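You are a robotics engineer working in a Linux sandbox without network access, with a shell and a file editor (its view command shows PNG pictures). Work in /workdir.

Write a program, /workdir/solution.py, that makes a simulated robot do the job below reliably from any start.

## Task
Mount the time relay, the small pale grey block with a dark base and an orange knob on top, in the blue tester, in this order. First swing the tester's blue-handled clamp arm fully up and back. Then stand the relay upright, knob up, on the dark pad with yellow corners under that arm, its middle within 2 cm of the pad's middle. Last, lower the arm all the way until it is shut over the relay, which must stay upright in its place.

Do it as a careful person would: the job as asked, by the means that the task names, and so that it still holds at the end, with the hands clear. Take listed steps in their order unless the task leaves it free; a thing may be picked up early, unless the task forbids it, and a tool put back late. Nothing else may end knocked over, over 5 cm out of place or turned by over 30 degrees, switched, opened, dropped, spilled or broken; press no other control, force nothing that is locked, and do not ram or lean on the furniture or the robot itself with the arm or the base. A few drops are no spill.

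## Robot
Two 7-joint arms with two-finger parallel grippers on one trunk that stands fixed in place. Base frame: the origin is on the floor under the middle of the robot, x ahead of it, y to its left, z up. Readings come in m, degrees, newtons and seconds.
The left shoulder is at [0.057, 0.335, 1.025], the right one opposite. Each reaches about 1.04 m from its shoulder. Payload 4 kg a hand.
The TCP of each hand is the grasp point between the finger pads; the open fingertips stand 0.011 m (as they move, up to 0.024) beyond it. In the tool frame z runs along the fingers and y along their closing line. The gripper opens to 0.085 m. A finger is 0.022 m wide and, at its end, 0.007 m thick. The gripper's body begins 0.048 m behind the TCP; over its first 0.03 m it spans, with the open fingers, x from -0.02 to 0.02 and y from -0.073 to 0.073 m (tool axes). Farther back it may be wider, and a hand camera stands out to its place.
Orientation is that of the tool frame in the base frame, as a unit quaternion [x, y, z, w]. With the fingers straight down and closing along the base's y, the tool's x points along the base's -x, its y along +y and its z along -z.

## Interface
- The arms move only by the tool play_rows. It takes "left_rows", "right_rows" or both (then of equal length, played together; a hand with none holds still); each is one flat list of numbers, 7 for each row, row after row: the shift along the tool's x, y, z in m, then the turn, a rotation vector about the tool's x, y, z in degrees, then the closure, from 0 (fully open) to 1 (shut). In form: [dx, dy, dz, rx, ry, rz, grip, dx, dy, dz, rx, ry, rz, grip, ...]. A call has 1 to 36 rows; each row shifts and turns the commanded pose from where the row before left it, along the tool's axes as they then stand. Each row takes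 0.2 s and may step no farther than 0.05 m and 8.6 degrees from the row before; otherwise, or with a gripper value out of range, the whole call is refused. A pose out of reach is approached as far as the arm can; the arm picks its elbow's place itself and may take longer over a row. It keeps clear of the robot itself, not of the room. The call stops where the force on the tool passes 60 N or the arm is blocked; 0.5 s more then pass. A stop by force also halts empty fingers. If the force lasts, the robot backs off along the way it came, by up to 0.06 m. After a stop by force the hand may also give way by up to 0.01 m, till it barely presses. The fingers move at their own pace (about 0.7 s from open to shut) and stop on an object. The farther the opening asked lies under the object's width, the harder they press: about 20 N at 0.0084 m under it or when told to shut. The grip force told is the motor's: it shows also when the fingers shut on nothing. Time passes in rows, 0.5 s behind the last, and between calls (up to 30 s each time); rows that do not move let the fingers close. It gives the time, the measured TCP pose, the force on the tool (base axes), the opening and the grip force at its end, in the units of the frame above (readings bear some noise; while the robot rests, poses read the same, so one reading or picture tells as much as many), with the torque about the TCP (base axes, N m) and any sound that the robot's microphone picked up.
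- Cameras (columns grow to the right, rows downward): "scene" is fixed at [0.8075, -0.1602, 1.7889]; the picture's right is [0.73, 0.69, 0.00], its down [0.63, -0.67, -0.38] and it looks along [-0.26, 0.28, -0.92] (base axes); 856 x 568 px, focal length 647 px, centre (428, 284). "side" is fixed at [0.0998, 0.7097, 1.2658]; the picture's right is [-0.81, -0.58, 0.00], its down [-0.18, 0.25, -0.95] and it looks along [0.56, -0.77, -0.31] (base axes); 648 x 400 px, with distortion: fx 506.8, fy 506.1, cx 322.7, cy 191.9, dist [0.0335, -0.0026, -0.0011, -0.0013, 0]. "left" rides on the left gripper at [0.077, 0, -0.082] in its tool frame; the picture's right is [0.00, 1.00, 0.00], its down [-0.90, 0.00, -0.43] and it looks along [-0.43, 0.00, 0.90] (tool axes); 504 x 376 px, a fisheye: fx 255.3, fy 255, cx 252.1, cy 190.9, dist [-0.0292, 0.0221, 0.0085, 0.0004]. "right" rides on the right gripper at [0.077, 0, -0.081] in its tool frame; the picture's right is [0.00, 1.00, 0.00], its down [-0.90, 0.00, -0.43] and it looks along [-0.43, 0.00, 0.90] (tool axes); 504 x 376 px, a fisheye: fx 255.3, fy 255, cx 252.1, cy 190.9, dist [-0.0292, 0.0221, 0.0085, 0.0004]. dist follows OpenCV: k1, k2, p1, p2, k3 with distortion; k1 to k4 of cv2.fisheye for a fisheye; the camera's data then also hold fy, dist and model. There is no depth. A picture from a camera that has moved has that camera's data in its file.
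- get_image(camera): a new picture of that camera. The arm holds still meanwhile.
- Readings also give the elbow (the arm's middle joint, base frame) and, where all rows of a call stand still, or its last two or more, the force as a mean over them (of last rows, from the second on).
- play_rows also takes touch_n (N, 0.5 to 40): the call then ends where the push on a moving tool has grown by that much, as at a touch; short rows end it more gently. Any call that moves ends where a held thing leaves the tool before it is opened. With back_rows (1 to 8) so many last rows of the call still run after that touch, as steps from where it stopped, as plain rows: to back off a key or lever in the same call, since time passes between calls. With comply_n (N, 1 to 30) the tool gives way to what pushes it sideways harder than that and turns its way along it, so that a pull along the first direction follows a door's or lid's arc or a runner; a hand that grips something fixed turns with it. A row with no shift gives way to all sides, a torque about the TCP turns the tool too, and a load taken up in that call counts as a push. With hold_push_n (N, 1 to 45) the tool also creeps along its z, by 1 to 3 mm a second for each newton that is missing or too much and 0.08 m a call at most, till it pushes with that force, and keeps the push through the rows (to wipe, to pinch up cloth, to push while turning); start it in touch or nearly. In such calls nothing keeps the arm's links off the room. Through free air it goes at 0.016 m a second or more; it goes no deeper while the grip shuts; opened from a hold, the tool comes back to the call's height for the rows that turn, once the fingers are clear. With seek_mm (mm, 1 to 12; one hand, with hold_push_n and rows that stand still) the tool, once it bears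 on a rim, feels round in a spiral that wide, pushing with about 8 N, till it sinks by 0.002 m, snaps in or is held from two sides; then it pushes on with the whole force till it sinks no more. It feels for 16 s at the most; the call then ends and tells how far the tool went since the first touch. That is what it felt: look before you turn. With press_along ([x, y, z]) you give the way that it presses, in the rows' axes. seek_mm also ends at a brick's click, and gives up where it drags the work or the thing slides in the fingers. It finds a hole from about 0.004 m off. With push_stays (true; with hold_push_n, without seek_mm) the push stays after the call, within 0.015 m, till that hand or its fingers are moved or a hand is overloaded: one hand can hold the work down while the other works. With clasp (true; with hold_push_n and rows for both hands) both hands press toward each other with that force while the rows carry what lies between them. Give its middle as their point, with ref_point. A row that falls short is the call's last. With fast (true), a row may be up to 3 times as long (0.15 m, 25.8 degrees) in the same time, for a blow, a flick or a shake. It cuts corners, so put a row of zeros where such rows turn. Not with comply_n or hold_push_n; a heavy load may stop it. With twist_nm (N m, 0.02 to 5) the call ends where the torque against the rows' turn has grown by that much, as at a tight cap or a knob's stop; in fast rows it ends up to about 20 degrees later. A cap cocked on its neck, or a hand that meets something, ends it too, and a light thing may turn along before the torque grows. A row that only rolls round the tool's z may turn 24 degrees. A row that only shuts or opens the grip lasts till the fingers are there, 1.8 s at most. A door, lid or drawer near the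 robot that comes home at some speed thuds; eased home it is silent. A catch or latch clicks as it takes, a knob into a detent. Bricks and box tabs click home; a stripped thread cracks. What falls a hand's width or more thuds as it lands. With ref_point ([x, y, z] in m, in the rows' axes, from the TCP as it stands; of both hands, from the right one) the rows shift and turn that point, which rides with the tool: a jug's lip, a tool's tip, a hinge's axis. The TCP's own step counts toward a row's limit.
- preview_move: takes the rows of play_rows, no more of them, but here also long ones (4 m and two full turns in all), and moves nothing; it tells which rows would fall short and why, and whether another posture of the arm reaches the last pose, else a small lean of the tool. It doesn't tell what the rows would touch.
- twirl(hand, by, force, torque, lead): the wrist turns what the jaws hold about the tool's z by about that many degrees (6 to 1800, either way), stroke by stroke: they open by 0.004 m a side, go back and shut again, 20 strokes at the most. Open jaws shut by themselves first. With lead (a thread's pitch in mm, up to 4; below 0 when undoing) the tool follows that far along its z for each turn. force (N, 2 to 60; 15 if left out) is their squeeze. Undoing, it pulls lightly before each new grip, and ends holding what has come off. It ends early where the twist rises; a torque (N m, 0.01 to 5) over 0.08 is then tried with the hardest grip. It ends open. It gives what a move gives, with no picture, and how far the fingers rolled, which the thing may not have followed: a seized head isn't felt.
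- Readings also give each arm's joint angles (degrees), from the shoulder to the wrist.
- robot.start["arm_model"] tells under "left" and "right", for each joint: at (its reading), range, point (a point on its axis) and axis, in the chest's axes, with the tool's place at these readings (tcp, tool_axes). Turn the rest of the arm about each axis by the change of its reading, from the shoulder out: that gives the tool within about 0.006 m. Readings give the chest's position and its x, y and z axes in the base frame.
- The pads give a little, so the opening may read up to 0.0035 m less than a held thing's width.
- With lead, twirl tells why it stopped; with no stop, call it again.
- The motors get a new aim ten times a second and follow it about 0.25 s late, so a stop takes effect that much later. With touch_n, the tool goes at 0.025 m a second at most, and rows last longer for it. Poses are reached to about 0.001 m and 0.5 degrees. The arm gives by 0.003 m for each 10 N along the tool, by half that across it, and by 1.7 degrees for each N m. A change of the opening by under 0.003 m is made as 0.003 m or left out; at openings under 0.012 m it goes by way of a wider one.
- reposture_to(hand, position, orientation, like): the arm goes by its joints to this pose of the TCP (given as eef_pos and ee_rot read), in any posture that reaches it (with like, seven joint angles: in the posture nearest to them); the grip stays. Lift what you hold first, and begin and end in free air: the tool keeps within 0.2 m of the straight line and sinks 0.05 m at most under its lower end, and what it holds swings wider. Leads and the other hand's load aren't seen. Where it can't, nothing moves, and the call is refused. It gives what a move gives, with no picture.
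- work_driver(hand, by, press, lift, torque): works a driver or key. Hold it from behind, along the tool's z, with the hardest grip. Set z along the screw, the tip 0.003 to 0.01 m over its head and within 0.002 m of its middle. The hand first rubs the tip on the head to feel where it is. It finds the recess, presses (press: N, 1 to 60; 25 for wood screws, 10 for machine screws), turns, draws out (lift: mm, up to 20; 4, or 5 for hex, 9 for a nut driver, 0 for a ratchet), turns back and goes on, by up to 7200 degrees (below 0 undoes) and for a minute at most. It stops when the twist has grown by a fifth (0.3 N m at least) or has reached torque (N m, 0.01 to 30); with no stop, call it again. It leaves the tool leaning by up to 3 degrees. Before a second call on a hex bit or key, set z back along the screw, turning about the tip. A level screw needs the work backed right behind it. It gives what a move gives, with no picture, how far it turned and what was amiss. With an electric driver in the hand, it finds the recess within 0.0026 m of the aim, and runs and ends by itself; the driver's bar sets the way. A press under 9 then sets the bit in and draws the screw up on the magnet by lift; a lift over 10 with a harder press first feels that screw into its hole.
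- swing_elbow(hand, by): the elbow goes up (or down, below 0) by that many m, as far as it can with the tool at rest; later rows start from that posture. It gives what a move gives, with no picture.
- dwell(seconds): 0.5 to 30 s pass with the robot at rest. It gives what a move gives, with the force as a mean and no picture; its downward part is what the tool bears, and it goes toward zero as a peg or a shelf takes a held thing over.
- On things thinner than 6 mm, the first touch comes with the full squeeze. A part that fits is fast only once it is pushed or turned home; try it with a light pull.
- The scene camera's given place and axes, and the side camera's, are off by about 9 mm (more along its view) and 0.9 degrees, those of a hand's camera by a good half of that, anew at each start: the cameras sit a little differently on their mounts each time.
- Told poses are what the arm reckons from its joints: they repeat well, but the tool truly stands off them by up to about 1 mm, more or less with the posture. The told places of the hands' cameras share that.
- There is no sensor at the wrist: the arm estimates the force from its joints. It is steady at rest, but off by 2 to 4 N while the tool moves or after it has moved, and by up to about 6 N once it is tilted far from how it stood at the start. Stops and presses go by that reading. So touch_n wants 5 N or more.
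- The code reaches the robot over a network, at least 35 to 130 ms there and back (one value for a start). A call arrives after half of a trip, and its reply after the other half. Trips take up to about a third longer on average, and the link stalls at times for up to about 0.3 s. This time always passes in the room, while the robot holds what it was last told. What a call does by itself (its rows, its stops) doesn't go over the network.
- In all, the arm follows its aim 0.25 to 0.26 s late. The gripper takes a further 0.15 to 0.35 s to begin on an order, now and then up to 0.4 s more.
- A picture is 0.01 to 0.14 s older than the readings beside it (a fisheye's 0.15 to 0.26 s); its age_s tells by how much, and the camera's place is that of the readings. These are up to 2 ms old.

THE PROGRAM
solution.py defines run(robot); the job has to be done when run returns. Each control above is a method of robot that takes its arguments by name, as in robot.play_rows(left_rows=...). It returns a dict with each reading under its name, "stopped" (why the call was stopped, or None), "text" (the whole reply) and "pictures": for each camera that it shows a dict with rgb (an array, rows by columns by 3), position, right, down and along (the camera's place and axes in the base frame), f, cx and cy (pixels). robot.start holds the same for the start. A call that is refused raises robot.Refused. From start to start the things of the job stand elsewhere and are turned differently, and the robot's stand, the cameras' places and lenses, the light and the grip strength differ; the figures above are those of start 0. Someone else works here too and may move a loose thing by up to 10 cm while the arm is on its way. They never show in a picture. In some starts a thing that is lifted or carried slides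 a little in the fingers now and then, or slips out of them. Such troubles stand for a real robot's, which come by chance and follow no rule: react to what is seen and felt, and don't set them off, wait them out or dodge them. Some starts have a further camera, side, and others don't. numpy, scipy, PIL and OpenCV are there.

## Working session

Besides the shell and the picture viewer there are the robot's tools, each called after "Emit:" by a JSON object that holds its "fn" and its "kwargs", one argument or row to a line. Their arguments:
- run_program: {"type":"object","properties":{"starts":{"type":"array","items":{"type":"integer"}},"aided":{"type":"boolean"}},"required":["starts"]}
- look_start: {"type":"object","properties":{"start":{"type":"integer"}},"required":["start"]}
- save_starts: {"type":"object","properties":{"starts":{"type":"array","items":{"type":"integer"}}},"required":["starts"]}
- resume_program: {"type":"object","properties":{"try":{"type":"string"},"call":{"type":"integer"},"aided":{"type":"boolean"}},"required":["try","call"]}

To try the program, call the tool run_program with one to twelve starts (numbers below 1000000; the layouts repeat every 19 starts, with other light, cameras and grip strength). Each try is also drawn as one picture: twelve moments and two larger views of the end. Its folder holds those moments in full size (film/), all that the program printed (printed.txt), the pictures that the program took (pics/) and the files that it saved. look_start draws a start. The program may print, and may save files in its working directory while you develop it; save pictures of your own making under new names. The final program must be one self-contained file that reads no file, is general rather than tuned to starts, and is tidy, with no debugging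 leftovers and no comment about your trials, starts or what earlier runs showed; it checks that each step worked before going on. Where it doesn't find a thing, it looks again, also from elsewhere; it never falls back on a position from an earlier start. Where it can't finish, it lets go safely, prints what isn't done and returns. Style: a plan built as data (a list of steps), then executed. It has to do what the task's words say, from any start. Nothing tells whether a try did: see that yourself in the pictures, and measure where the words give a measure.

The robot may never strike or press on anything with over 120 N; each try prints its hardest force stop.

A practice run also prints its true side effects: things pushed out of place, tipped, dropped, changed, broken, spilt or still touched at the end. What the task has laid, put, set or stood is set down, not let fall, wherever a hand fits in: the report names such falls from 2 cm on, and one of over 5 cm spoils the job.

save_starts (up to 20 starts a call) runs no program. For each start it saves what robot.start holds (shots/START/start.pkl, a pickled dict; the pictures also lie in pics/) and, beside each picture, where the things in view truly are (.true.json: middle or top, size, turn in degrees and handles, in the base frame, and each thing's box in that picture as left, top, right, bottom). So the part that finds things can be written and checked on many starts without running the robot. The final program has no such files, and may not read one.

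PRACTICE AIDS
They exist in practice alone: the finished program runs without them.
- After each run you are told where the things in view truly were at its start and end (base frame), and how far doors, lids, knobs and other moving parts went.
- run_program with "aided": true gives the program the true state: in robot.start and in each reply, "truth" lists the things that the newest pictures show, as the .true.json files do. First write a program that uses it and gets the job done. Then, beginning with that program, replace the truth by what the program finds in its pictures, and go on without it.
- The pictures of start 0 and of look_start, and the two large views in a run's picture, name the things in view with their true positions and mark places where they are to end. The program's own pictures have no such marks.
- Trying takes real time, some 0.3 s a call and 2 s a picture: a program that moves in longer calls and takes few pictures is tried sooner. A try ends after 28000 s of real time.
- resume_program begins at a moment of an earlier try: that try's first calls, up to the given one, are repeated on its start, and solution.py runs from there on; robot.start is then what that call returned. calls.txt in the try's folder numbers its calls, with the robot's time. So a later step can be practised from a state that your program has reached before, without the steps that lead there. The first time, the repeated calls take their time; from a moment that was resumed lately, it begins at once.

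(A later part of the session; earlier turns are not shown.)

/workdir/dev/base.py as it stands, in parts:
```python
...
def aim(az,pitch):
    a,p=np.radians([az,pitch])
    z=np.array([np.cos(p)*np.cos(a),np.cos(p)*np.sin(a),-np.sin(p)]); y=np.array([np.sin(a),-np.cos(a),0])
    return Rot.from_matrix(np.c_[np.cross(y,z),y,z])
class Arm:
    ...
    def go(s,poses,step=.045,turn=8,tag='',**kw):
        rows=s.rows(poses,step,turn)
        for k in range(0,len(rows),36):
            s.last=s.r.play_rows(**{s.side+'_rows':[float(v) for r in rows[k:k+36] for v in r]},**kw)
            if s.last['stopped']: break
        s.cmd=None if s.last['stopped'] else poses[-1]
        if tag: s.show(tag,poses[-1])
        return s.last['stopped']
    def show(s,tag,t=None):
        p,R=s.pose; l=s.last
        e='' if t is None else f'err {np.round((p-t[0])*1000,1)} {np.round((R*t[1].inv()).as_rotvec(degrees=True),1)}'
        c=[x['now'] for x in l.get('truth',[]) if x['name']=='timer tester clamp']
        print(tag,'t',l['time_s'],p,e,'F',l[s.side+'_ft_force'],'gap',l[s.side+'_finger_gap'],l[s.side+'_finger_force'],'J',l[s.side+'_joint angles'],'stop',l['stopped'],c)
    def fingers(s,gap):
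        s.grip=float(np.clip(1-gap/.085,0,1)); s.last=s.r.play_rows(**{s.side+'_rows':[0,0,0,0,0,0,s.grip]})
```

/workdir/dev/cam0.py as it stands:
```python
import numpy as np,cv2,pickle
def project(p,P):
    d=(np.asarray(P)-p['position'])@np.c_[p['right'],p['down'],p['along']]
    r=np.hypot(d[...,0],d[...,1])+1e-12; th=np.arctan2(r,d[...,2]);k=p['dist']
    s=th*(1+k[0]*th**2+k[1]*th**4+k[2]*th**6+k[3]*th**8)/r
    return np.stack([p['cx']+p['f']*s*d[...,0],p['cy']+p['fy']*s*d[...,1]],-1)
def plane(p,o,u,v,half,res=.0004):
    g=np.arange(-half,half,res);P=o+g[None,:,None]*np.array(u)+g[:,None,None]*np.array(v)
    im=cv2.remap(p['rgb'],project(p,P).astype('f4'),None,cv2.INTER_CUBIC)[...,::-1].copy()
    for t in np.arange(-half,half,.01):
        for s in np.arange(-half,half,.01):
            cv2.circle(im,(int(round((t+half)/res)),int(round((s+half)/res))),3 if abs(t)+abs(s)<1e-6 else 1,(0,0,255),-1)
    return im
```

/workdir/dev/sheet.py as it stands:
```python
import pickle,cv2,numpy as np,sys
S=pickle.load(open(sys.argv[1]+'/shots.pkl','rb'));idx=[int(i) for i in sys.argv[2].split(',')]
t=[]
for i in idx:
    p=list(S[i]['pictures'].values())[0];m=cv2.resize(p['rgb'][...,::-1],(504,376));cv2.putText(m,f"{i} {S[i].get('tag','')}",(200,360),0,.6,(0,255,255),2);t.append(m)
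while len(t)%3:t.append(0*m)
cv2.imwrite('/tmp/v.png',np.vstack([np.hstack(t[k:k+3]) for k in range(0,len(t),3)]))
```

Emit:
{"fn": "save_starts", "kwargs": {
  "starts": [19,20,21,22,23,24,25,26,27,28,29,30,31,32,33,34,35,36,37]
}}

```text
shots/19: start.pkl, pics/000_scene.true.json, pics/000_right.true.json, pics/000_left.true.json, pics/000_side.true.json
shots/20: start.pkl, pics/000_scene.true.json, pics/000_right.true.json, pics/000_left.true.json, pics/000_side.true.json
shots/21: start.pkl, pics/000_scene.true.json, pics/000_right.true.json, pics/000_left.true.json, pics/000_side.true.json
shots/22: start.pkl, pics/000_scene.true.json, pics/000_right.true.json, pics/000_left.true.json, pics/000_side.true.json
shots/23: start.pkl, pics/000_scene.true.json, pics/000_right.true.json, pics/000_left.true.json, pics/000_side.true.json
shots/24: start.pkl, pics/000_scene.true.json, pics/000_right.true.json, pics/000_left.true.json, pics/000_side.true.json
shots/25: start.pkl, pics/000_scene.true.json, pics/000_right.true.json, pics/000_left.true.json, pics/000_side.true.json
shots/26: start.pkl, pics/000_scene.true.json, pics/000_right.true.json, pics/000_left.true.json, pics/000_side.true.json
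shots/27: start.pkl, pics/000_scene.true.json, pics/000_right.true.json, pics/000_left.true.json, pics/000_side.true.json
shots/28: start.pkl, pics/000_scene.true.json, pics/000_right.true.json, pics/000_left.true.json, pics/000_side.true.json
shots/29: start.pkl, pics/000_scene.true.json, pics/000_right.true.json, pics/000_left.true.json, pics/000_side.true.json
shots/30: start.pkl, pics/000_scene.true.json, pics/000_right.true.json, pics/000_left.true.json, pics/000_side.true.json
shots/31: start.pkl, pics/000_scene.true.json, pics/000_right.true.json, pics/000_left.true.json, pics/000_side.true.json
shots/32: start.pkl, pics/000_scene.true.json, pics/000_right.true.json, pics/000_left.true.json, pics/000_side.true.json
shots/33: start.pkl, pics/000_scene.true.json, pics/000_right.true.json, pics/000_left.true.json, pics/000_side.true.json
shots/34: start.pkl, pics/000_scene.true.json, pics/000_right.true.json, pics/000_left.true.json, pics/000_side.true.json
shots/35: start.pkl, pics/000_scene.true.json, pics/000_right.true.json, pics/000_left.true.json, pics/000_side.true.json
shots/36: start.pkl, pics/000_scene.true.json, pics/000_right.true.json, pics/000_left.true.json, pics/000_side.true.json
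shots/37: start.pkl, pics/000_scene.true.json, pics/000_right.true.json, pics/000_left.true.json, pics/000_side.true.json
```

```bash
cd /workdir; cat dev/base.py > solution.py; cat >> solution.py <<'E'
def run(robot):
    piv=np.array([0.938, -0.125, 0.872]); h=np.array([0.938, 0.012, 0.909])
    a=Arm(robot,'left')
    z=aim(-28,15).apply([0,0,1])
    def fork(th,back=0,side=0,lead=0,pull=0,low=0):
        Q=Rot.from_euler('x',th,degrees=True); d=Q.apply([0,np.cos(np.radians(18)),np.sin(np.radians(18))])
        y=np.cross(z,d); y/=np.linalg.norm(y)
        return piv+Q.apply(h-piv)+.014*d-(back+.004)*z+side*np.array([-.33,-.94,0])+pull*np.array([-.94,.33,0])-low*y,Rot.from_euler('x',lead,degrees=True)*Rot.from_matrix(np.c_[np.cross(y,z),y,z])
    def log(t):
        l=a.last; n=[x['now'] for x in l['truth'] if x['name']=='timer tester clamp'][0]; print(t,n,l['left_ft_force'],l['left_ft_torque'][0],l['left_finger_gap'],l['left_elbow'][2],l['stopped'] and 'STOP'); return n
    def reset():
        a.fingers(.023); a.go([fork(0)],step=.008)
    a.grip=1; a.cmd=fork(0)
    for t in [(4,0,0,0),(4,.006,0,0),(4,.012,0,0),(4,.012,0,.002),(5,.016,3,.002)]:
        a.go([fork(t[0],0,*t[1:])])
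        if log(t)>3: break
    a.go([fork(5)]); reset(); a.fingers(0)
    a.go([fork(7,0,.012,4),fork(14)],turn=8.5); log('stroke'); reset()
    a.fingers(0); a.go([fork(14)],turn=8.5); log('plain'); reset()
    for run_up in (.003,.008,.016,.03):
        a.fingers(.020+run_up); a.go([fork(0,low=run_up/2-.001)]); a.go([fork(16,low=-run_up/2)],turn=8.5); log(('tug',run_up))
        a.go([fork(0)],step=.008)
E
```

```text
(no output)
```

Emit:
{"fn": "resume_program", "kwargs": {
  "try": "006_start1",
  "call": 5,
  "aided": true
}}

```text
start 1: the program ran to its end; ended at 54 s after 32 calls; force stops 0; side effects: none; picture: runs/008_start1/film.png
truly, at the start (base frame, m): timer tester clamp middle [0.938, -0.047, 0.876], turned to -0.0 degrees (shut 0.0, open 80.0); grey time relay middle [0.784, 0.157, 0.82], turned -95.0 degrees; timer tester pad top [0.9, -0.06, 0.802], turned -90.0 degrees
truly, at the end (base frame, m): timer tester clamp middle [0.938, -0.047, 0.877], turned to 0.0 degrees (shut 0.0, open 80.0); grey time relay middle [0.784, 0.157, 0.82], turned -95.0 degrees; timer tester pad top [0.9, -0.06, 0.802], turned -90.0 degrees; grey time relay delay dial middle [0.769, 0.159, 0.861], turned to 0.0 degrees (shut 0.0, open 150.0); regulator tester clamp middle [0.969, 0.265, 0.995], turned to 80.0 degrees (shut 0.0, open 80.0); timer tester start button middle [1.205, 0.0, 0.891], slid to -0.0 (shut 0.0, open 0.003); timer tester power switch middle [1.239, -0.14, 0.92], turned to -0.0 degrees (shut 0.0, open 50.0); regulator tester power switch middle [1.237, 0.27, 0.936], turned to -0.0 degrees (shut 0.0, open 50.0); red voltage regulator knob middle [0.68, 0.32, 0.889], turned to 0.0 degrees (shut 0.0, open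 270.0); red voltage regulator middle [0.692, 0.321, 0.834], turned -86.0 degrees
truly, parts that move: timer tester clamp turns from 0 (shut) to 80 (open) degrees: -0 at the start, -0 to 1 on the way, 0 at the end; grey time relay delay dial turns from 0 (shut) to 150 (open) degrees: 0 at the start, 0 to 0 on the way, 0 at the end; regulator tester clamp turns from 0 (shut) to 80 (open) degrees: 80 at the start, 80 to 80 on the way, 80 at the end; red voltage regulator knob turns from 0 (shut) to 270 (open) degrees: 0 at the start, 0 to 0 on the way, 0 at the end; timer tester start button slides from 0 (shut) to 3 (open) mm: -0 at the start, -0 to -0 on the way, -0 at the end; regulator tester power switch turns from 0 (shut) to 50 (open) degrees: -0 at the start, -0 to -0 on the way, -0 at the end; timer tester power switch turns from 0 (shut) to 50 (open) degrees: -0 at the start, -0 to -0 on the way, -0 at the end
(4, 0, 0, 0) 0.7 [-7.6, 2.1, -4.7] -0.85 0.0179 1.0249 None
(4, 0.006, 0, 0) 0.7 [-7.2, 7.4, -5.1] -0.79 0.0179 1.0231 None
(4, 0.012, 0, 0) 0.8 [-7.6, 12.1, -4.8] -0.8 0.0179 1.0231 None
(4, 0.012, 0, 0.002) 0.8 [-1.7, 9.5, -5.0] -0.86 0.0179 1.0241 None
(5, 0.016, 3, 0.002) 1.0 [-1.8, 10.0, -5.7] -1.02 0.0199 1.041 None
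stroke 0.3 [-8.4, 0.4, 0.1] -0.62 0.0226 1.0478 STOP
plain 0.5 [-5.5, 2.5, -3.1] -0.76 0.0222 1.0503 STOP
('tug', 0.003) 0.3 [-8.1, 0.8, 2.5] -0.3 0.0261 1.0739 STOP
('tug', 0.008) 0.2 [-7.3, 0.6, -0.1] -0.08 0.0293 1.076 STOP
('tug', 0.016) 0.3 [-6.3, 1.6, -1.8] -0.08 0.0371 1.079 STOP
('tug', 0.03) 0.3 [-5.9, 1.8, -0.8] 0.09 0.0511 1.0871 STOP
```

```bash
cd /workdir; cat dev/base.py > solution.py; cat >> solution.py <<'E'
def run(robot):
    piv=np.array([0.938, -0.125, 0.872])
    a=Arm(robot,'left'); shots=[]
    def snap(tag,cam='left'):
        robot.dwell(seconds=.5); r=robot.get_image(camera=cam); r['tag']=tag; shots.append(r); pickle.dump(shots,open('shots.pkl','wb'))
    def lev(th,roll,back=0):
        Q=Rot.from_euler('x',th,degrees=True); R=Rot.from_euler('x',th+roll,degrees=True)*aim(-10,20)
        return piv+Q.apply([.003,.104,.017])-back*R.apply([0,0,1]),R
    def log(t):
        l=a.last; n=[x['now'] for x in l['truth'] if x['name']=='timer tester clamp'][0]; print(t,n,l['left_ft_force'],l['left_ft_torque'][0],l['left_finger_gap'],l['left_elbow'][2],l['stopped'] and 'STOP'); return n
    a.grip=0
    a.go([lev(0,-17,.08)]); a.go([lev(0,-17)],step=.02); log('in'); snap('in'); snap('in','side')
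    for t in [(0,-8),(0,-5),(0,-2),(2,0),(4,0),(6,0),(8,0),(10,0),(12,0),(16,-3),(25,-6)]:
        a.go([lev(*t)]); log(t)
        if t==(2,0): snap('load'); snap('load','side')
    snap('up'); a.go([lev(25,-17),lev(25,-17,.08)],step=.02); log('out'); snap('out')
E
```

```text
(no output)
```

Emit:
{"fn": "resume_program", "kwargs": {
  "try": "006_start1",
  "call": 3,
  "aided": true
}}

```text
start 1: the program ran to its end; ended at 33 s after 26 calls; force stops 0; side effects: none; picture: runs/009_start1/film.png
truly, at the start (base frame, m): timer tester clamp middle [0.938, -0.047, 0.876], turned to -0.0 degrees (shut 0.0, open 80.0); grey time relay middle [0.784, 0.157, 0.82], turned -95.0 degrees; timer tester pad top [0.9, -0.06, 0.802], turned -90.0 degrees
truly, at the end (base frame, m): timer tester clamp middle [0.938, -0.055, 0.908], turned to 23.8 degrees (shut 0.0, open 80.0); grey time relay middle [0.784, 0.157, 0.82], turned -95.0 degrees; timer tester pad top [0.9, -0.06, 0.802], turned -90.0 degrees; grey time relay delay dial middle [0.769, 0.159, 0.861], turned to 0.0 degrees (shut 0.0, open 150.0); regulator tester clamp middle [0.969, 0.265, 0.995], turned to 80.0 degrees (shut 0.0, open 80.0); timer tester start button middle [1.205, 0.0, 0.891], slid to -0.0 (shut 0.0, open 0.003); timer tester power switch middle [1.239, -0.14, 0.92], turned to -0.0 degrees (shut 0.0, open 50.0); red voltage regulator knob middle [0.68, 0.32, 0.889], turned to 0.0 degrees (shut 0.0, open 270.0); red voltage regulator middle [0.692, 0.321, 0.834], turned -86.0 degrees; yellow cam switch knob middle [0.629, -0.381, 0.856], turned to 0.0 degrees (shut 0.0, open 150.0); yellow cam switch middle [0.647, -0.38, 0.817], turned -86.0 degrees
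truly, parts that move: timer tester clamp turns from 0 (shut) to 80 (open) degrees: -0 at the start, -0 to 23.8 on the way, 23.8 at the end; grey time relay delay dial turns from 0 (shut) to 150 (open) degrees: 0 at the start, 0 to 0 on the way, 0 at the end; regulator tester clamp turns from 0 (shut) to 80 (open) degrees: 80 at the start, 80 to 80 on the way, 80 at the end; red voltage regulator knob turns from 0 (shut) to 270 (open) degrees: 0 at the start, 0 to 0 on the way, 0 at the end; timer tester start button slides from 0 (shut) to 3 (open) mm: -0 at the start, -0 to -0 on the way, -0 at the end; regulator tester power switch turns from 0 (shut) to 50 (open) degrees: -0 at the start, -0 to -0 on the way, -0 at the end; timer tester power switch turns from 0 (shut) to 50 (open) degrees: -0 at the start, -0 to -0 on the way, -0 at the end; yellow cam switch knob turns from 0 (shut) to 150 (open) degrees: 0 at the start, 0 to 0 on the way, 0 at the end
in -0.0 [-6.1, 0.1, 1.5] -0.19 0.085 1.0763 None
(0, -8) -0.0 [-5.6, -2.0, 1.8] -0.05 0.085 1.0929 None
(0, -5) -0.0 [-5.6, 0.3, 1.0] -0.15 0.085 1.098 None
(0, -2) 0.0 [-4.1, 0.3, 2.6] -0.11 0.085 1.1011 None
(2, 0) 0.7 [-7.1, 0.2, -0.1] -1.58 0.0854 1.1041 None
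(4, 0) 1.7 [-9.1, 3.0, -1.8] -2.3 0.0854 1.1073 None
(6, 0) 5.0 [-7.5, 1.6, 2.2] -1.28 0.0854 1.112 None
(8, 0) 9.1 [-5.3, -2.4, 2.9] -0.59 0.085 1.116 None
(10, 0) 11.0 [-5.4, -2.4, 6.1] -0.65 0.085 1.1183 None
(12, 0) 12.9 [-5.3, -2.5, 4.9] -0.76 0.085 1.1201 None
(16, -3) 14.6 [-5.9, -1.6, 2.0] -0.21 0.085 1.121 None
(25, -6) 23.8 [-4.9, -2.2, 3.3] 0.0 0.085 1.122 None
out 23.8 [-3.4, -0.4, 3.2] -0.14 0.085 1.1901 None
```

```bash
cd /workdir; python3 dev/sheet.py runs/009_start1 0,3,4
```

```text
(no output)
```

View /tmp/v.png

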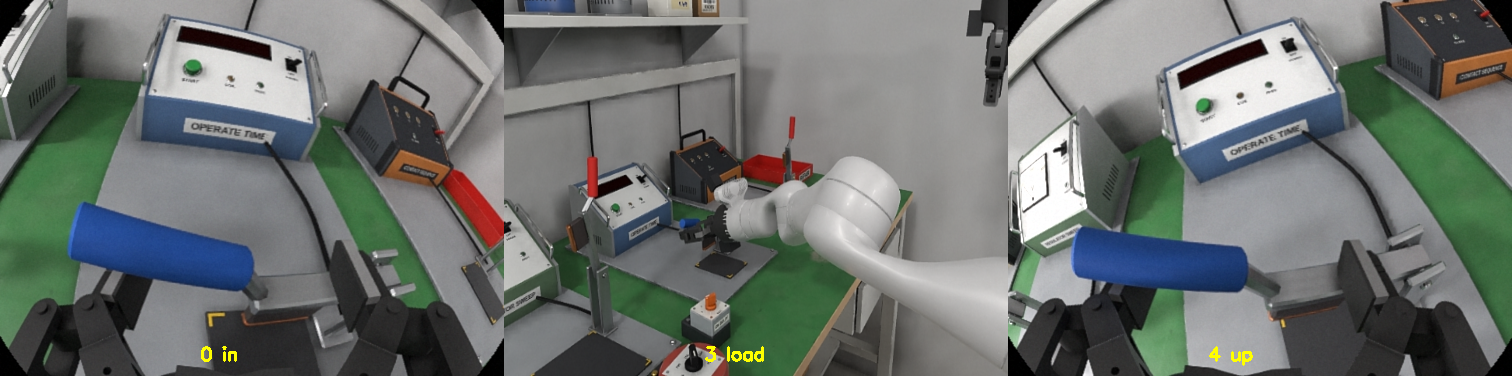

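```bash
cd /workdir; python3 - <<'E'
import sys;sys.path.insert(0,'dev')
from cam0 import *
from scipy.optimize import least_squares
from scipy.spatial.transform import Rotation as Rot
np.set_printoptions(suppress=True,linewidth=150)
A=pickle.load(open('runs/003_start3/shots.pkl','rb'));S=[s['pictures']['right'] for s in A]
pad=np.array([.9,.04,.802]);sg=np.array([[1,1,0],[1,-1,0],[-1,1,0],[-1,-1,0]])
obs=[]
for i in (0,1,2,13,14,15,17):
    p=S[i];c=p['rgb'].astype(float);Y=np.minimum(c[...,0],c[...,1])-c[...,2]-.7*abs(c[...,0]-c[...,1])
    m=(Y>12).astype('u1');n,L,st,ce=cv2.connectedComponentsWithStats(cv2.dilate(m,np.ones((3,3))))
    for s in sg:
        u=project(p,pad+s*[.05,.035,0]);k=1+np.argmin(np.linalg.norm(ce[1:]-u,axis=1));yy,xx=np.mgrid[:376,:504];w=np.clip(Y-3,0,None)*(L==k)
        o=np.array([(w*xx).sum(),(w*yy).sum()])/w.sum()
        if np.linalg.norm(o-u)<14: obs.append((i,s,o))
def fix(p,x):
    A=np.c_[p['right'],p['down'],p['along']];B=A@Rot.from_rotvec(x[3:6]).as_matrix()
    return dict(p,position=p['position']+A@x[:3],right=B[:,0],down=B[:,1],along=B[:,2])
f=lambda x:np.concatenate([project(fix(S[i],x),pad+s*[x[6],x[7],0])-u for i,s,u in obs])
r=least_squares(f,[0]*6+[.05,.035]);print(len(obs),r.x.round(4),np.abs(r.fun).max(),r.fun.std())
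S=[fix(p,r.x) for p in S]
c,s=np.cos(np.radians(-5)),np.sin(np.radians(-5))
T=[plane(S[i],np.array([.716,-.044,z]),[s,-c,0],[-c,-s,0],.05,.0002)[:500] for i,z in ((14,.85),(15,.85),(15,.82))]
cv2.imwrite('/tmp/v.png',np.hstack(T))
E
```

```text
27 [ 0.0032 -0.0022  0.006  -0.003   0.0001  0.0029  0.0502  0.0338] 4.126701652560627 0.6149470808992737
```

View /tmp/v.png

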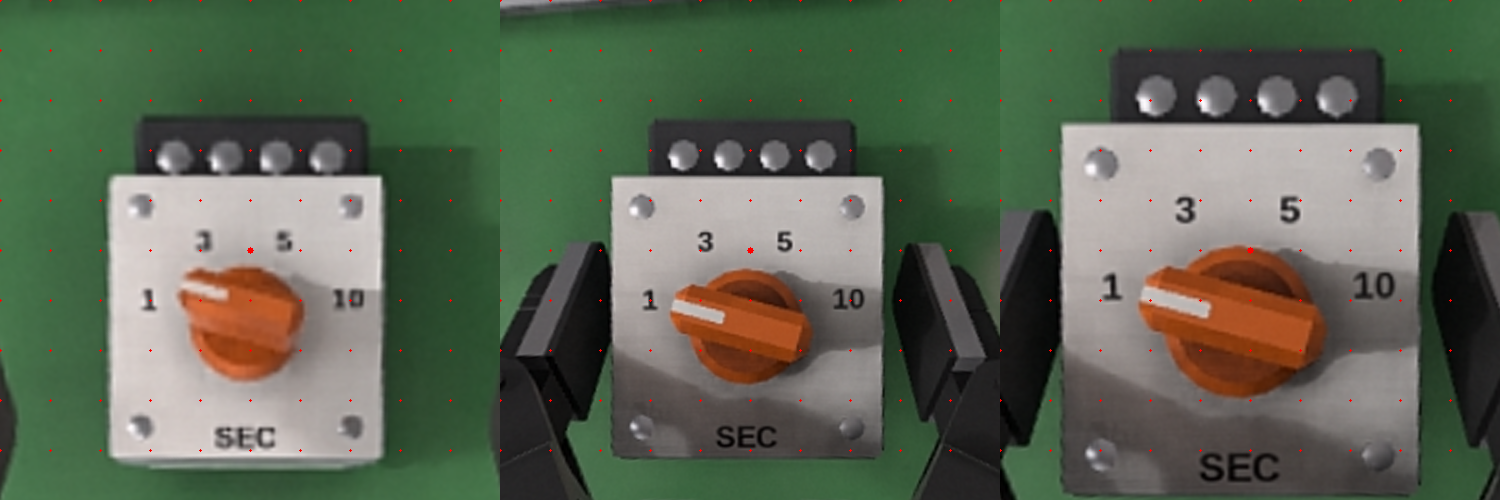

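```bash
cd /workdir; cat > dev/p1_vision.py <<'E'
"""Mount the time relay in the blue tester: open the clamp, stand the relay on the pad, shut the clamp.

Lengths are in metres, angles in degrees.
Tester frame: origin in the middle of the pad, x along the hinge toward the console, y toward the handle.
Relay frame: origin in the middle of its underside, x toward its low terminal ledge.
"""
from collections import namedtuple
from functools import cached_property
from itertools import product

import cv2
import numpy as np
from scipy.ndimage import map_coordinates
from scipy.optimize import least_squares
from scipy.spatial.transform import Rotation

X, Y, Z = np.eye(3)

# The tester's shape; the handle is given from the hinge, with the clamp shut.
PAD_HALF = np.array([0.055, 0.040, 0.0])
PAD_MARKS = np.array([[x, y, 0.0] for x in (-0.0502, 0.0502) for y in (-0.0339, 0.0339)])
PAD_OVER_BENCH = 0.012
HINGE = np.array([0.038, -0.065, 0.070])
HANDLE = np.array([0.0, 0.137, 0.037])
HANDLE_AXIS = np.array([0.0, 0.949, 0.316])
HANDLE_WIDTH = 0.018
CLAMP_OPEN = 80.0

# The relay's shape.
RELAY_WIDTH = 0.056
FACE_X, FACE_Y, FACE_Z = (-0.0415, 0.0145), 0.027, 0.060
LEDGE_X, LEDGE_Y, LEDGE_Z = (0.0145, 0.0415), 0.0275, 0.029
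KNOB = np.array([-0.015, 0.0, 0.071])
RELAY_MIDDLE = np.array([0.0, 0.0, 0.030])


class Trouble(Exception):
    """A step did not work out."""


# ---------------------------------------------------------------- geometry

class Pose:
    """A place and an orientation."""

    def __init__(self, place=(0, 0, 0), turn=None):
        self.place = np.array(place, float)
        self.turn = Rotation.identity() if turn is None else turn

    def __call__(self, points):
        return np.asarray(points) @ self.turn.as_matrix().T + self.place

    def __mul__(self, other):
        return Pose(self(other.place), self.turn * other.turn)

    def inverse(self):
        return Pose(-self.turn.inv().apply(self.place), self.turn.inv())

    def shifted(self, by):
        return Pose(self.place + by, self.turn)

    def backed(self, by):
        return Pose(self(-by * Z), self.turn)

    @property
    def yaw(self):
        return bearing(self.turn.apply(X))

    @property
    def tilt(self):
        return np.degrees(np.arccos(np.clip(self.turn.apply(Z)[2], -1, 1)))


def about(axis, angle):
    return Rotation.from_rotvec(np.multiply.outer(angle, axis), degrees=True)


def unit(vectors):
    return vectors / np.linalg.norm(vectors, axis=-1, keepdims=True)


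def bearing(vector):
    return np.degrees(np.arctan2(vector[1], vector[0]))


def outline(xs, y, z, counts):
    """Points along a level rectangle's front, back and two sides, with their outward normals."""
    sides = [([xs[0], -y, z], [xs[0], y, z], -X), ([xs[1], -y, z], [xs[1], y, z], X),
             ([xs[0], -y, z], [xs[1], -y, z], -Y), ([xs[0], y, z], [xs[1], y, z], Y)]
    pairs = [(point, normal) for (a, b, normal), count in zip(sides, counts)
             for point in np.linspace(a, b, count + 2)[1:-1]]
    return np.array(pairs).transpose(1, 0, 2)


# ---------------------------------------------------------------- seeing

class View:
    """A picture with its camera; `mount` corrects the camera's place (m) and axes (rad)."""

    def __init__(self, picture, mount=np.zeros(6)):
        axes = np.column_stack([picture[name] for name in ("right", "down", "along")])
        self.picture = picture
        self.origin = picture["position"] + axes @ mount[:3]
        self.axes = axes @ Rotation.from_rotvec(mount[3:]).as_matrix()
        self.centre = np.array([picture["cx"], picture["cy"]])
        self.focal = np.array([picture["f"], picture.get("fy", picture["f"])])

    def spread(self, angle):
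        """How far from the picture's centre, in focal lengths, a ray at this angle (rad) lands."""
        if self.picture.get("model") == "fisheye":
            return angle * np.polyval([*self.picture["dist"][::-1], 1], angle ** 2)
        return np.tan(np.minimum(angle, 1.5))

    def project(self, points):
        local = (points - self.origin) @ self.axes
        aside = np.hypot(local[..., 0], local[..., 1]) + 1e-12
        scale = self.spread(np.arctan2(aside, local[..., 2])) / aside
        return self.centre + self.focal * local[..., :2] * scale[..., None]

    def ray(self, pixel):
        offset = (pixel - self.centre) / self.focal + 1e-12
        angles = np.linspace(0, 1.5, 600)
        angle = np.interp(np.linalg.norm(offset), self.spread(angles), angles)
        return self.axes @ [*np.sin(angle) * unit(offset), np.cos(angle)]

    def at_height(self, pixel, height):
        ray = self.ray(pixel)
        return self.origin + np.multiply.outer((height - self.origin[2]) / min(ray[2], -1e-3), ray)

    def pixel_size(self, point):
        return np.linalg.norm(point - self.origin) / self.focal[0]

    def sample(self, layer, points):
        pixels = self.project(points)
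        return map_coordinates(layer, [pixels[..., 1], pixels[..., 0]], order=1, mode="nearest")

    @cached_property
    def colours(self):
        return cv2.GaussianBlur(np.float32(self.picture["rgb"]), (0, 0), 0.7).transpose(2, 0, 1)

    @cached_property
    def bright(self):
        return np.log(self.colours.max(0) + 10)

    @cached_property
    def pale(self):
        return np.log(self.colours.min(0) + 10)

    @cached_property
    def blue(self):
        r, g, b = self.colours
        return np.float32((b - r > 0.5 * b) & (b - g > 0.38 * b) & (b > 40))

    @cached_property
    def orange(self):
        r, g, b = self.colours
        hue = (g - b) / np.maximum(r - b, 1)
        return np.float32((r - b > 0.45 * r) & (hue > 0.17) & (hue < 0.62) & (r > 60))

    @cached_property
    def yellow(self):
        """How much yellower thin marks are than what surrounds them."""
        r, g, b = self.colours
        tint = np.maximum(np.minimum(r, g) - b - 0.7 * np.abs(r - g), -8)
        return cv2.morphologyEx(tint, cv2.MORPH_TOPHAT, np.ones((13, 13), np.uint8))


def blobs(mask, least_area):
    """The middle and the area of each patch of a mask."""
    joined = cv2.morphologyEx(np.uint8(mask), cv2.MORPH_CLOSE, np.ones((3, 3), np.uint8))
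    _, _, stats, middles = cv2.connectedComponentsWithStats(joined)
    return [(middle, area) for middle, area in zip(middles[1:], stats[1:, cv2.CC_STAT_AREA]) if area >= least_area]


def spot_tester(view):
    """The tester's rough pose: a blue handle with a dark, yellow-cornered pad under it. None if not seen."""
    rim, outward = outline((-PAD_HALF[0], PAD_HALF[0]), PAD_HALF[1], 0, (5, 3, 6, 6))
    probes = np.vstack([PAD_MARKS, rim + 0.004 * outward, rim - 0.004 * outward]) - HINGE - HANDLE
    turns = about(Z, np.arange(-180, 180, 1.5))
    spokes = np.einsum("tij,pj->tpi", turns.as_matrix(), probes)
    nudges = np.array(list(product((-0.004, 0, 0.004), (-0.004, 0, 0.004), [0])))
    best, best_score = None, 0.42
    for middle, area in blobs(view.blue, 40):
        # The handle's apparent size bounds how far away it is.
        distance = view.focal[0] * 0.031 / np.sqrt(area)
        if distance > 2.2:
            continue
        reach = 2 * int(np.ceil(0.002 * view.focal[0] / distance)) + 1
        marks = cv2.blur(cv2.dilate(view.yellow, np.ones((reach, reach), np.uint8)), (reach, reach))

        def rate(handles):
            points = handles[:, None, None] + spokes
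            outside, inside = np.split(view.sample(view.bright, points[:, :, 4:]), 2, axis=-1)
            corners = np.tanh(np.maximum(view.sample(marks, points[:, :, :4]) - 8, 0) / 30).mean(-1)
            return np.sqrt(corners * np.maximum(np.tanh((outside - inside) / 0.4).mean(-1), 0))

        handles = view.origin + np.outer(distance * np.arange(0.6, 1.3, 0.01), view.ray(middle))
        handles = (handles[np.argsort(rate(handles).max(1))[-8:], None] + nudges).reshape(-1, 3)
        scores = rate(handles)
        h, t = np.unravel_index(scores.argmax(), scores.shape)
        if scores[h, t] > best_score:
            best, best_score = Pose(handles[h], turns[t]) * Pose(-HINGE - HANDLE), scores[h, t]
            best.score = best_score  #DEV
    return best


def pad_marks(view, tester):
    """The pixels of those yellow corner marks that show whole, by their index in PAD_MARKS."""
    step, half = 0.0005, 19
    grid = np.mgrid[-160:161, -130:131, 0:1][..., 0].transpose(1, 2, 0) * step
    flat = np.maximum(view.sample(view.yellow, tester(grid)) - 12, 0)
    cells = np.int32(np.round(PAD_MARKS[:, :2] / step)) + [160, 130]
    smooth = cv2.GaussianBlur(flat, (0, 0), 6)
    shift = max(product(range(-32, 33, 2), repeat=2), key=lambda s: np.sqrt(smooth[tuple((cells + s).T)]).sum())
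    found = {}
    for index, (row, column) in enumerate(cells + shift):
        window = np.s_[row - half:row + half + 1, column - half:column + half + 1]
        weight = flat[window]
        lit = grid[window][weight > max(0.25 * weight.max(), 2)]
        if len(lit) and np.all(np.ptp(lit, axis=0)[:2] > [0.007, 0.010]):
            found[index] = view.project(tester(np.tensordot(weight, grid[window], 2) / weight.sum()))
    return found


def adjust(sightings, tester):
    """The tester's pose and the hand camera's mount that agree with marks seen from several sides."""
    def pose(values):
        return Pose(values[:3], about(Z, np.degrees(values[3])))

    def misses(values):
        pixels = [View(picture, values[4:]).project(pose(values)(PAD_MARKS[list(marks)])) - list(marks.values())
                  for picture, marks in sightings]
        return np.concatenate([np.vstack(pixels).ravel() / 0.5, values[4:7] / 0.004, values[7:] / 0.008])

    fit = least_squares(misses, [*tester.place, np.radians(tester.yaw), *np.zeros(6)], loss="soft_l1", x_scale=0.01)
    return pose(fit.x), fit.x[4:], 0.5 * np.mean(np.abs(fit.fun[:-6]))


def clamp_angle(view, tester):
    """How far the clamp stands open, from where its blue handle shows. None if it does not show."""
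    angles = np.arange(-6, CLAMP_OPEN + 6.1, 0.25)
    along = HANDLE + np.outer(np.linspace(-0.022, 0.022, 7), HANDLE_AXIS)
    spine = tester(HINGE + np.einsum("aij,pj->api", about(X, angles).as_matrix(), along))
    across = unit(np.cross(spine[:, -1:] - spine[:, :1], spine - view.origin))

    def cover(offsets):
        return np.mean([view.sample(view.blue, spine + sign * offset * HANDLE_WIDTH * across)
                        for offset in offsets for sign in (-1, 1)], axis=(0, 2))

    scores = cover((0.1, 0.2, 0.3, 0.4, 0.47)) - 0.5 * cover((0.53, 0.6, 0.7, 0.8))
    return angles[scores > scores.max() - 0.01].mean() if scores.max() > 0.45 else None


FACE_RIM = outline(FACE_X, FACE_Y, FACE_Z, (9, 9, 9, 9))
RIM, OUTWARD = np.concatenate([FACE_RIM, outline(LEDGE_X, LEDGE_Y, LEDGE_Z, (0, 7, 4, 4))], axis=1)
ON_FACE = np.arange(len(RIM)) < FACE_RIM.shape[1]


def rim_contrast(view, inner, outer):
    """For each rim point, how well the pale face or the dark ledge stands out (-1 to 1)."""
    face = view.sample(view.pale, inner[..., ON_FACE, :]) - view.sample(view.pale, outer[..., ON_FACE, :])
    ledge = view.sample(view.bright, outer[..., ~ON_FACE, :]) - view.sample(view.bright, inner[..., ~ON_FACE, :])
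    return np.tanh(np.concatenate([face, ledge], axis=-1) / 0.5)


def fit_relay(view, relay):
    """Draw a guessed pose onto the relay's edges; gives the pose and the share of its face's rim that fits."""
    guess, probe = relay, max(0.0008, view.pixel_size(relay(KNOB)))
    for span in (0.005, 0.003, 0.002):
        offsets = np.linspace(-span, span, 41)
        points = RIM + offsets[:, None, None] * OUTWARD
        contrast = rim_contrast(view, relay(points - probe * OUTWARD), relay(points + probe * OUTWARD))
        edges = relay(RIM + offsets[contrast.argmax(0), None] * OUTWARD)
        eye = relay.inverse()(view.origin)
        crossing = RIM + (eye - RIM) * ((FACE_Z - RIM[:, 2]) / (eye[2] - RIM[:, 2]))[:, None]
        hidden = (crossing[:, 0] < FACE_X[1] + 0.003) & (np.abs(crossing[:, 1]) < FACE_Y + 0.003)
        used = (contrast.max(0) > 0.12) & (ON_FACE | ~hidden)

        def varied(values):
            return guess * Pose(KNOB + values[:3], Rotation.from_rotvec(values[3:])) * Pose(-KNOB)

        def misses(values):
            back = varied(values).inverse()
            start, seen = back(view.origin), back(edges)
            level = start + (seen - start) * ((RIM[:, 2] - start[2]) / (seen[:, 2] - start[2]))[:, None]
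            gaps = used * np.sum((level - RIM) * OUTWARD, axis=1) / (0.5 * probe)
            return np.concatenate([gaps, values[2:5] / [0.01, 0.04, 0.04]])

        fit = least_squares(misses, np.zeros(6), loss="soft_l1", x_scale=0.01)
        relay = varied(fit.x)
    return relay, np.mean((used & (np.abs(fit.fun[:len(RIM)]) < 2))[ON_FACE])


def spot_relay(view, height, turns=about(Z, np.arange(-180, 180, 5))):
    """The relay's pose, given about how high its underside is and how it may be turned. None if not seen."""
    inner, outer = (np.einsum("tij,pj->tpi", turns.as_matrix(), RIM + side * OUTWARD - KNOB)
                    for side in (-0.003, 0.003))
    nudges = np.array(list(product((-0.003, 0, 0.003), (-0.003, 0, 0.003), [0])))
    best, best_share = None, 0.6
    for middle, area in blobs(view.orange, 20):
        knobs = view.at_height(middle, height + KNOB[2] + np.linspace(-0.016, 0.016, 5))
        if not 0.013 < np.sqrt(area) * view.pixel_size(knobs[2]) < 0.032:
            continue
        knobs = (knobs[:, None] + nudges).reshape(-1, 1, 1, 3)
        scores = rim_contrast(view, knobs + inner, knobs + outer).mean(-1)
        k, t = np.unravel_index(scores.argmax(), scores.shape)
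        if scores[k, t] > 0.25:
            relay, share = fit_relay(view, Pose(knobs[k, 0, 0], turns[t]) * Pose(-KNOB))
            if share > best_share:
                best, best_share = relay, share
                best.score = (round(float(scores[k, t]), 2), round(float(share), 2))  #DEV
    return best
E
cat > dev/t_coarse.py <<'E'
import sys,pickle,json,glob,time;sys.path.insert(0,'/workdir/dev')
from p1_vision import *
np.set_printoptions(suppress=True,linewidth=150)
for i in map(int,sys.argv[1:]):
    d=pickle.load(open(f'shots/{i}/start.pkl','rb'));T={}
    for f in glob.glob(f'shots/{i}/pics/*.true.json'):
        T.update({t['name']:t for t in json.load(open(f))['things']})
    s=f'{i:3d}'
    for cam in ('scene','left','side'):
        if cam not in d['pictures']: continue
        v=View(d['pictures'][cam]);t0=time.time();t=spot_tester(v);t1=time.time();r=spot_relay(v,.79)
        if cam=='scene':
            s+=' T '+(f"{np.round((t.place-T['timer tester pad']['top'])*1000)} {t.yaw:.0f} {t.score:.2f}" if t else 'NONE')
            s+=' R '+(f"{np.round((r(RELAY_MIDDLE)-T['grey time relay']['centre'])*1000)} {r.yaw:.0f} {r.score}" if r else 'NONE')+f' {t1-t0:.1f}s'
        else:
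            s+=f' | {cam[0]} '+(f"{np.linalg.norm(t.place-T['timer tester pad']['top'])*1000:.0f}/{t.score:.2f}" if t else '-')+' '+(f"{np.linalg.norm(r(RELAY_MIDDLE)-T['grey time relay']['centre'])*1000:.0f}/{r.yaw:.0f}" if r else '-')
    print(s)
E
python3 dev/t_coarse.py $(seq 0 37)
```

```text
  0 T [-15.  -2.  34.] 0 0.59 R [-41.   5. -22.] -94 (0.52, 0.83) 0.2s | l 15/0.63 41/-96 | s 32/0.67 44/-3
  1 T [ -4. -14. -36.] -3 0.86 R [  9. -16.  42.] -5 (0.83, 1.0) 0.2s | l 11/0.54 25/177 | s 12/0.66 39/86
  2 T [ 6.  5. 43.] 2 0.77 R [ 3. -1. 51.] -5 (0.68, 1.0) 0.2s | l 16/0.66 20/179 | s 36/0.54 22/-97
  3 T [-15.  -5. -13.] -5 0.60 R [-12.  11.  61.] -5 (0.75, 0.81) 0.2s | l - 6/-7 | s 31/0.80 8/-7
  4 T [ -5. -13.   2.] 2 0.83 R [ 2. -3. 33.] -5 (0.72, 1.0) 0.2s | l 10/0.66 45/85 | s 24/0.49 29/-90
  5 T [-9.  0.  1.] -2 0.87 R [ 9. 11. 64.] -2 (0.75, 0.69) 0.2s | l - 45/84 | s - 40/172
  6 T [-13.  14.  -3.] -2 0.83 R [-6.  1. 46.] -6 (0.74, 1.0) 0.2s | l 10/0.54 15/178 | s 34/0.59 62/87
  7 T [ 8.  9. -6.] -3 0.60 R [ 9.  7. 25.] -5 (0.86, 1.0) 0.2s | l 8/0.72 18/86 | s - -
  8 T [ 3. -3.  6.] 0 0.90 R [ 9. -5. 23.] -5 (0.87, 1.0) 0.2s | l 34/0.47 33/-94 | s 51/0.66 20/-7
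  9 T [31. -3. 33.] 2 0.55 R [ 30. -15.  61.] -5 (0.74, 1.0) 0.2s | l - 20/176 | s - 67/-92
 10 T [24.  3. 14.] 0 0.65 R [27.  8. 36.] -6 (0.72, 1.0) 0.2s | l 14/0.55 33/-96 | s - 29/87
 11 T [-14.  -2.  -6.] -5 0.82 R [ 5. -6. 59.] -5 (0.73, 1.0) 0.2s | l 8/0.60 - | s 41/0.64 89/-1
 12 T [3. 4. 3.] -2 0.87 R [12.  5. 37.] -5 (0.77, 1.0) 0.2s | l 11/0.56 18/178 | s 51/0.74 15/-6
 13 T [-8. -7. 21.] 2 0.84 R [ 1. -6. 47.] -5 (0.78, 1.0) 0.2s | l 13/0.62 - | s 33/0.70 108/175
 14 T [21.  2. 11.] 5 0.71 R [ 27. -14.  43.] -5 (0.74, 1.0) 0.2s | l - 30/-96 | s 26/0.63 23/-7
 15 T [ 7. -5.  1.] 2 0.87 R [19. -5. 36.] -5 (0.81, 1.0) 0.2s | l 19/0.58 49/-10 | s 31/0.73 66/85
 16 T [-14.  -2.   2.] 0 0.75 R [-19.  -5.  41.] -6 (0.84, 0.86) 0.2s | l - 53/-96 | s 29/0.60 25/-4
 17 T [  7. -10.  -7.] 0 0.86 R [ 18. -11.  24.] -5 (0.77, 1.0) 0.2s | l 8/0.45 51/88 | s 20/0.59 129/-93
 18 T [-9.  7. -5.] 2 0.83 R [-0.  9. 28.] -4 (0.86, 1.0) 0.2s | l - 40/87 | s 38/0.55 90/175
 19 T [-6. -1.  2.] 2 0.68 R [-22.  20. -61.] -93 (0.58, 0.86) 0.2s | l - 34/-95 | s - -
 20 T [-3.  2. 27.] 0 0.58 R [-14. -18.  39.] -93 (0.72, 0.78) 0.2s | l 39/0.47 20/177 | s 12/0.70 17/85
 21 T [-17. -22. -10.] -3 0.88 R [ -5. -29.  37.] -5 (0.84, 1.0) 0.2s | l - 14/176 | s 13/0.66 11/87
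 22 T [18. -2. -1.] -2 0.71 R [15. -5. 45.] -6 (0.8, 1.0) 0.2s | l - - | s 34/0.64 -
 23 T [ -2.  -8. -25.] -2 0.88 R [19. -6. 49.] -4 (0.81, 1.0) 0.2s | l - 27/86 | s - 27/-93
 24 T [ -8.   1. -16.] -2 0.76 R [-5. -4. 37.] -5 (0.85, 1.0) 0.2s | l 20/0.53 45/84 | s 32/0.71 47/87
 25 T [10.  8.  1.] 0 0.88 R [ 3.  4. 18.] -5 (0.71, 1.0) 0.2s | l 13/0.43 23/176 | s 44/0.61 63/-3
 26 T [ 7. 13.  7.] 2 0.57 R [12.  9. 43.] -5 (0.84, 1.0) 0.2s | l - 44/84 | s - 40/-6
 27 T [-3. -4. 29.] 0 0.61 R [ 6. -6. 47.] -4 (0.82, 1.0) 0.2s | l 5/0.44 51/176 | s - -
 28 T [ -9.   5. -47.] -5 0.53 R [-6.  9. 40.] -5 (0.87, 1.0) 0.2s | l - 27/178 | s - 32/89
 29 T [  9.   9. -19.] -5 0.59 R [15. 11. 38.] -5 (0.85, 1.0) 0.2s | l 19/0.50 30/85 | s 17/0.43 61/-5
 30 T [-16.   3.  16.] 0 0.56 R [-11.   3.  32.] -5 (0.85, 1.0) 0.2s | l 8/0.64 74/80 | s 16/0.47 21/-91
 31 T [ 20.   5. -11.] 0 0.81 R [26.  1. 44.] -5 (0.79, 1.0) 0.1s | l 12/0.63 13/177 | s - 40/89
 32 T [ -4.   7. -15.] -3 0.80 R [-16.  10.  35.] -5 (0.78, 1.0) 0.1s | l 5/0.42 27/88 | s 13/0.81 111/84
 33 T [  2. -20. -50.] 2 0.73 R [ 2. -6. 32.] -4 (0.82, 1.0) 0.1s | l 5/0.54 40/-97 | s - 59/173
 34 T [-7. -1. 31.] 3 0.68 R [-0. -5. 29.] -4 (0.85, 1.0) 0.1s | l 11/0.65 66/-9 | s - -
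 35 T [-2. 12. 10.] -2 0.71 R [ 8. 14. 47.] -6 (0.7, 0.97) 0.1s | l - 54/-8 | s 41/0.60 35/87
 36 T [-5. -1.  5.] -2 0.59 R [-9. 19. 26.] 83 (0.75, 1.0) 0.2s | l - 36/88 | s 47/0.69 102/-92
 37 T [-5. -3. 18.] 3 0.58 R [-2. -3. 31.] -5 (0.87, 1.0) 0.2s | l - 25/86 | s - 30/175
```

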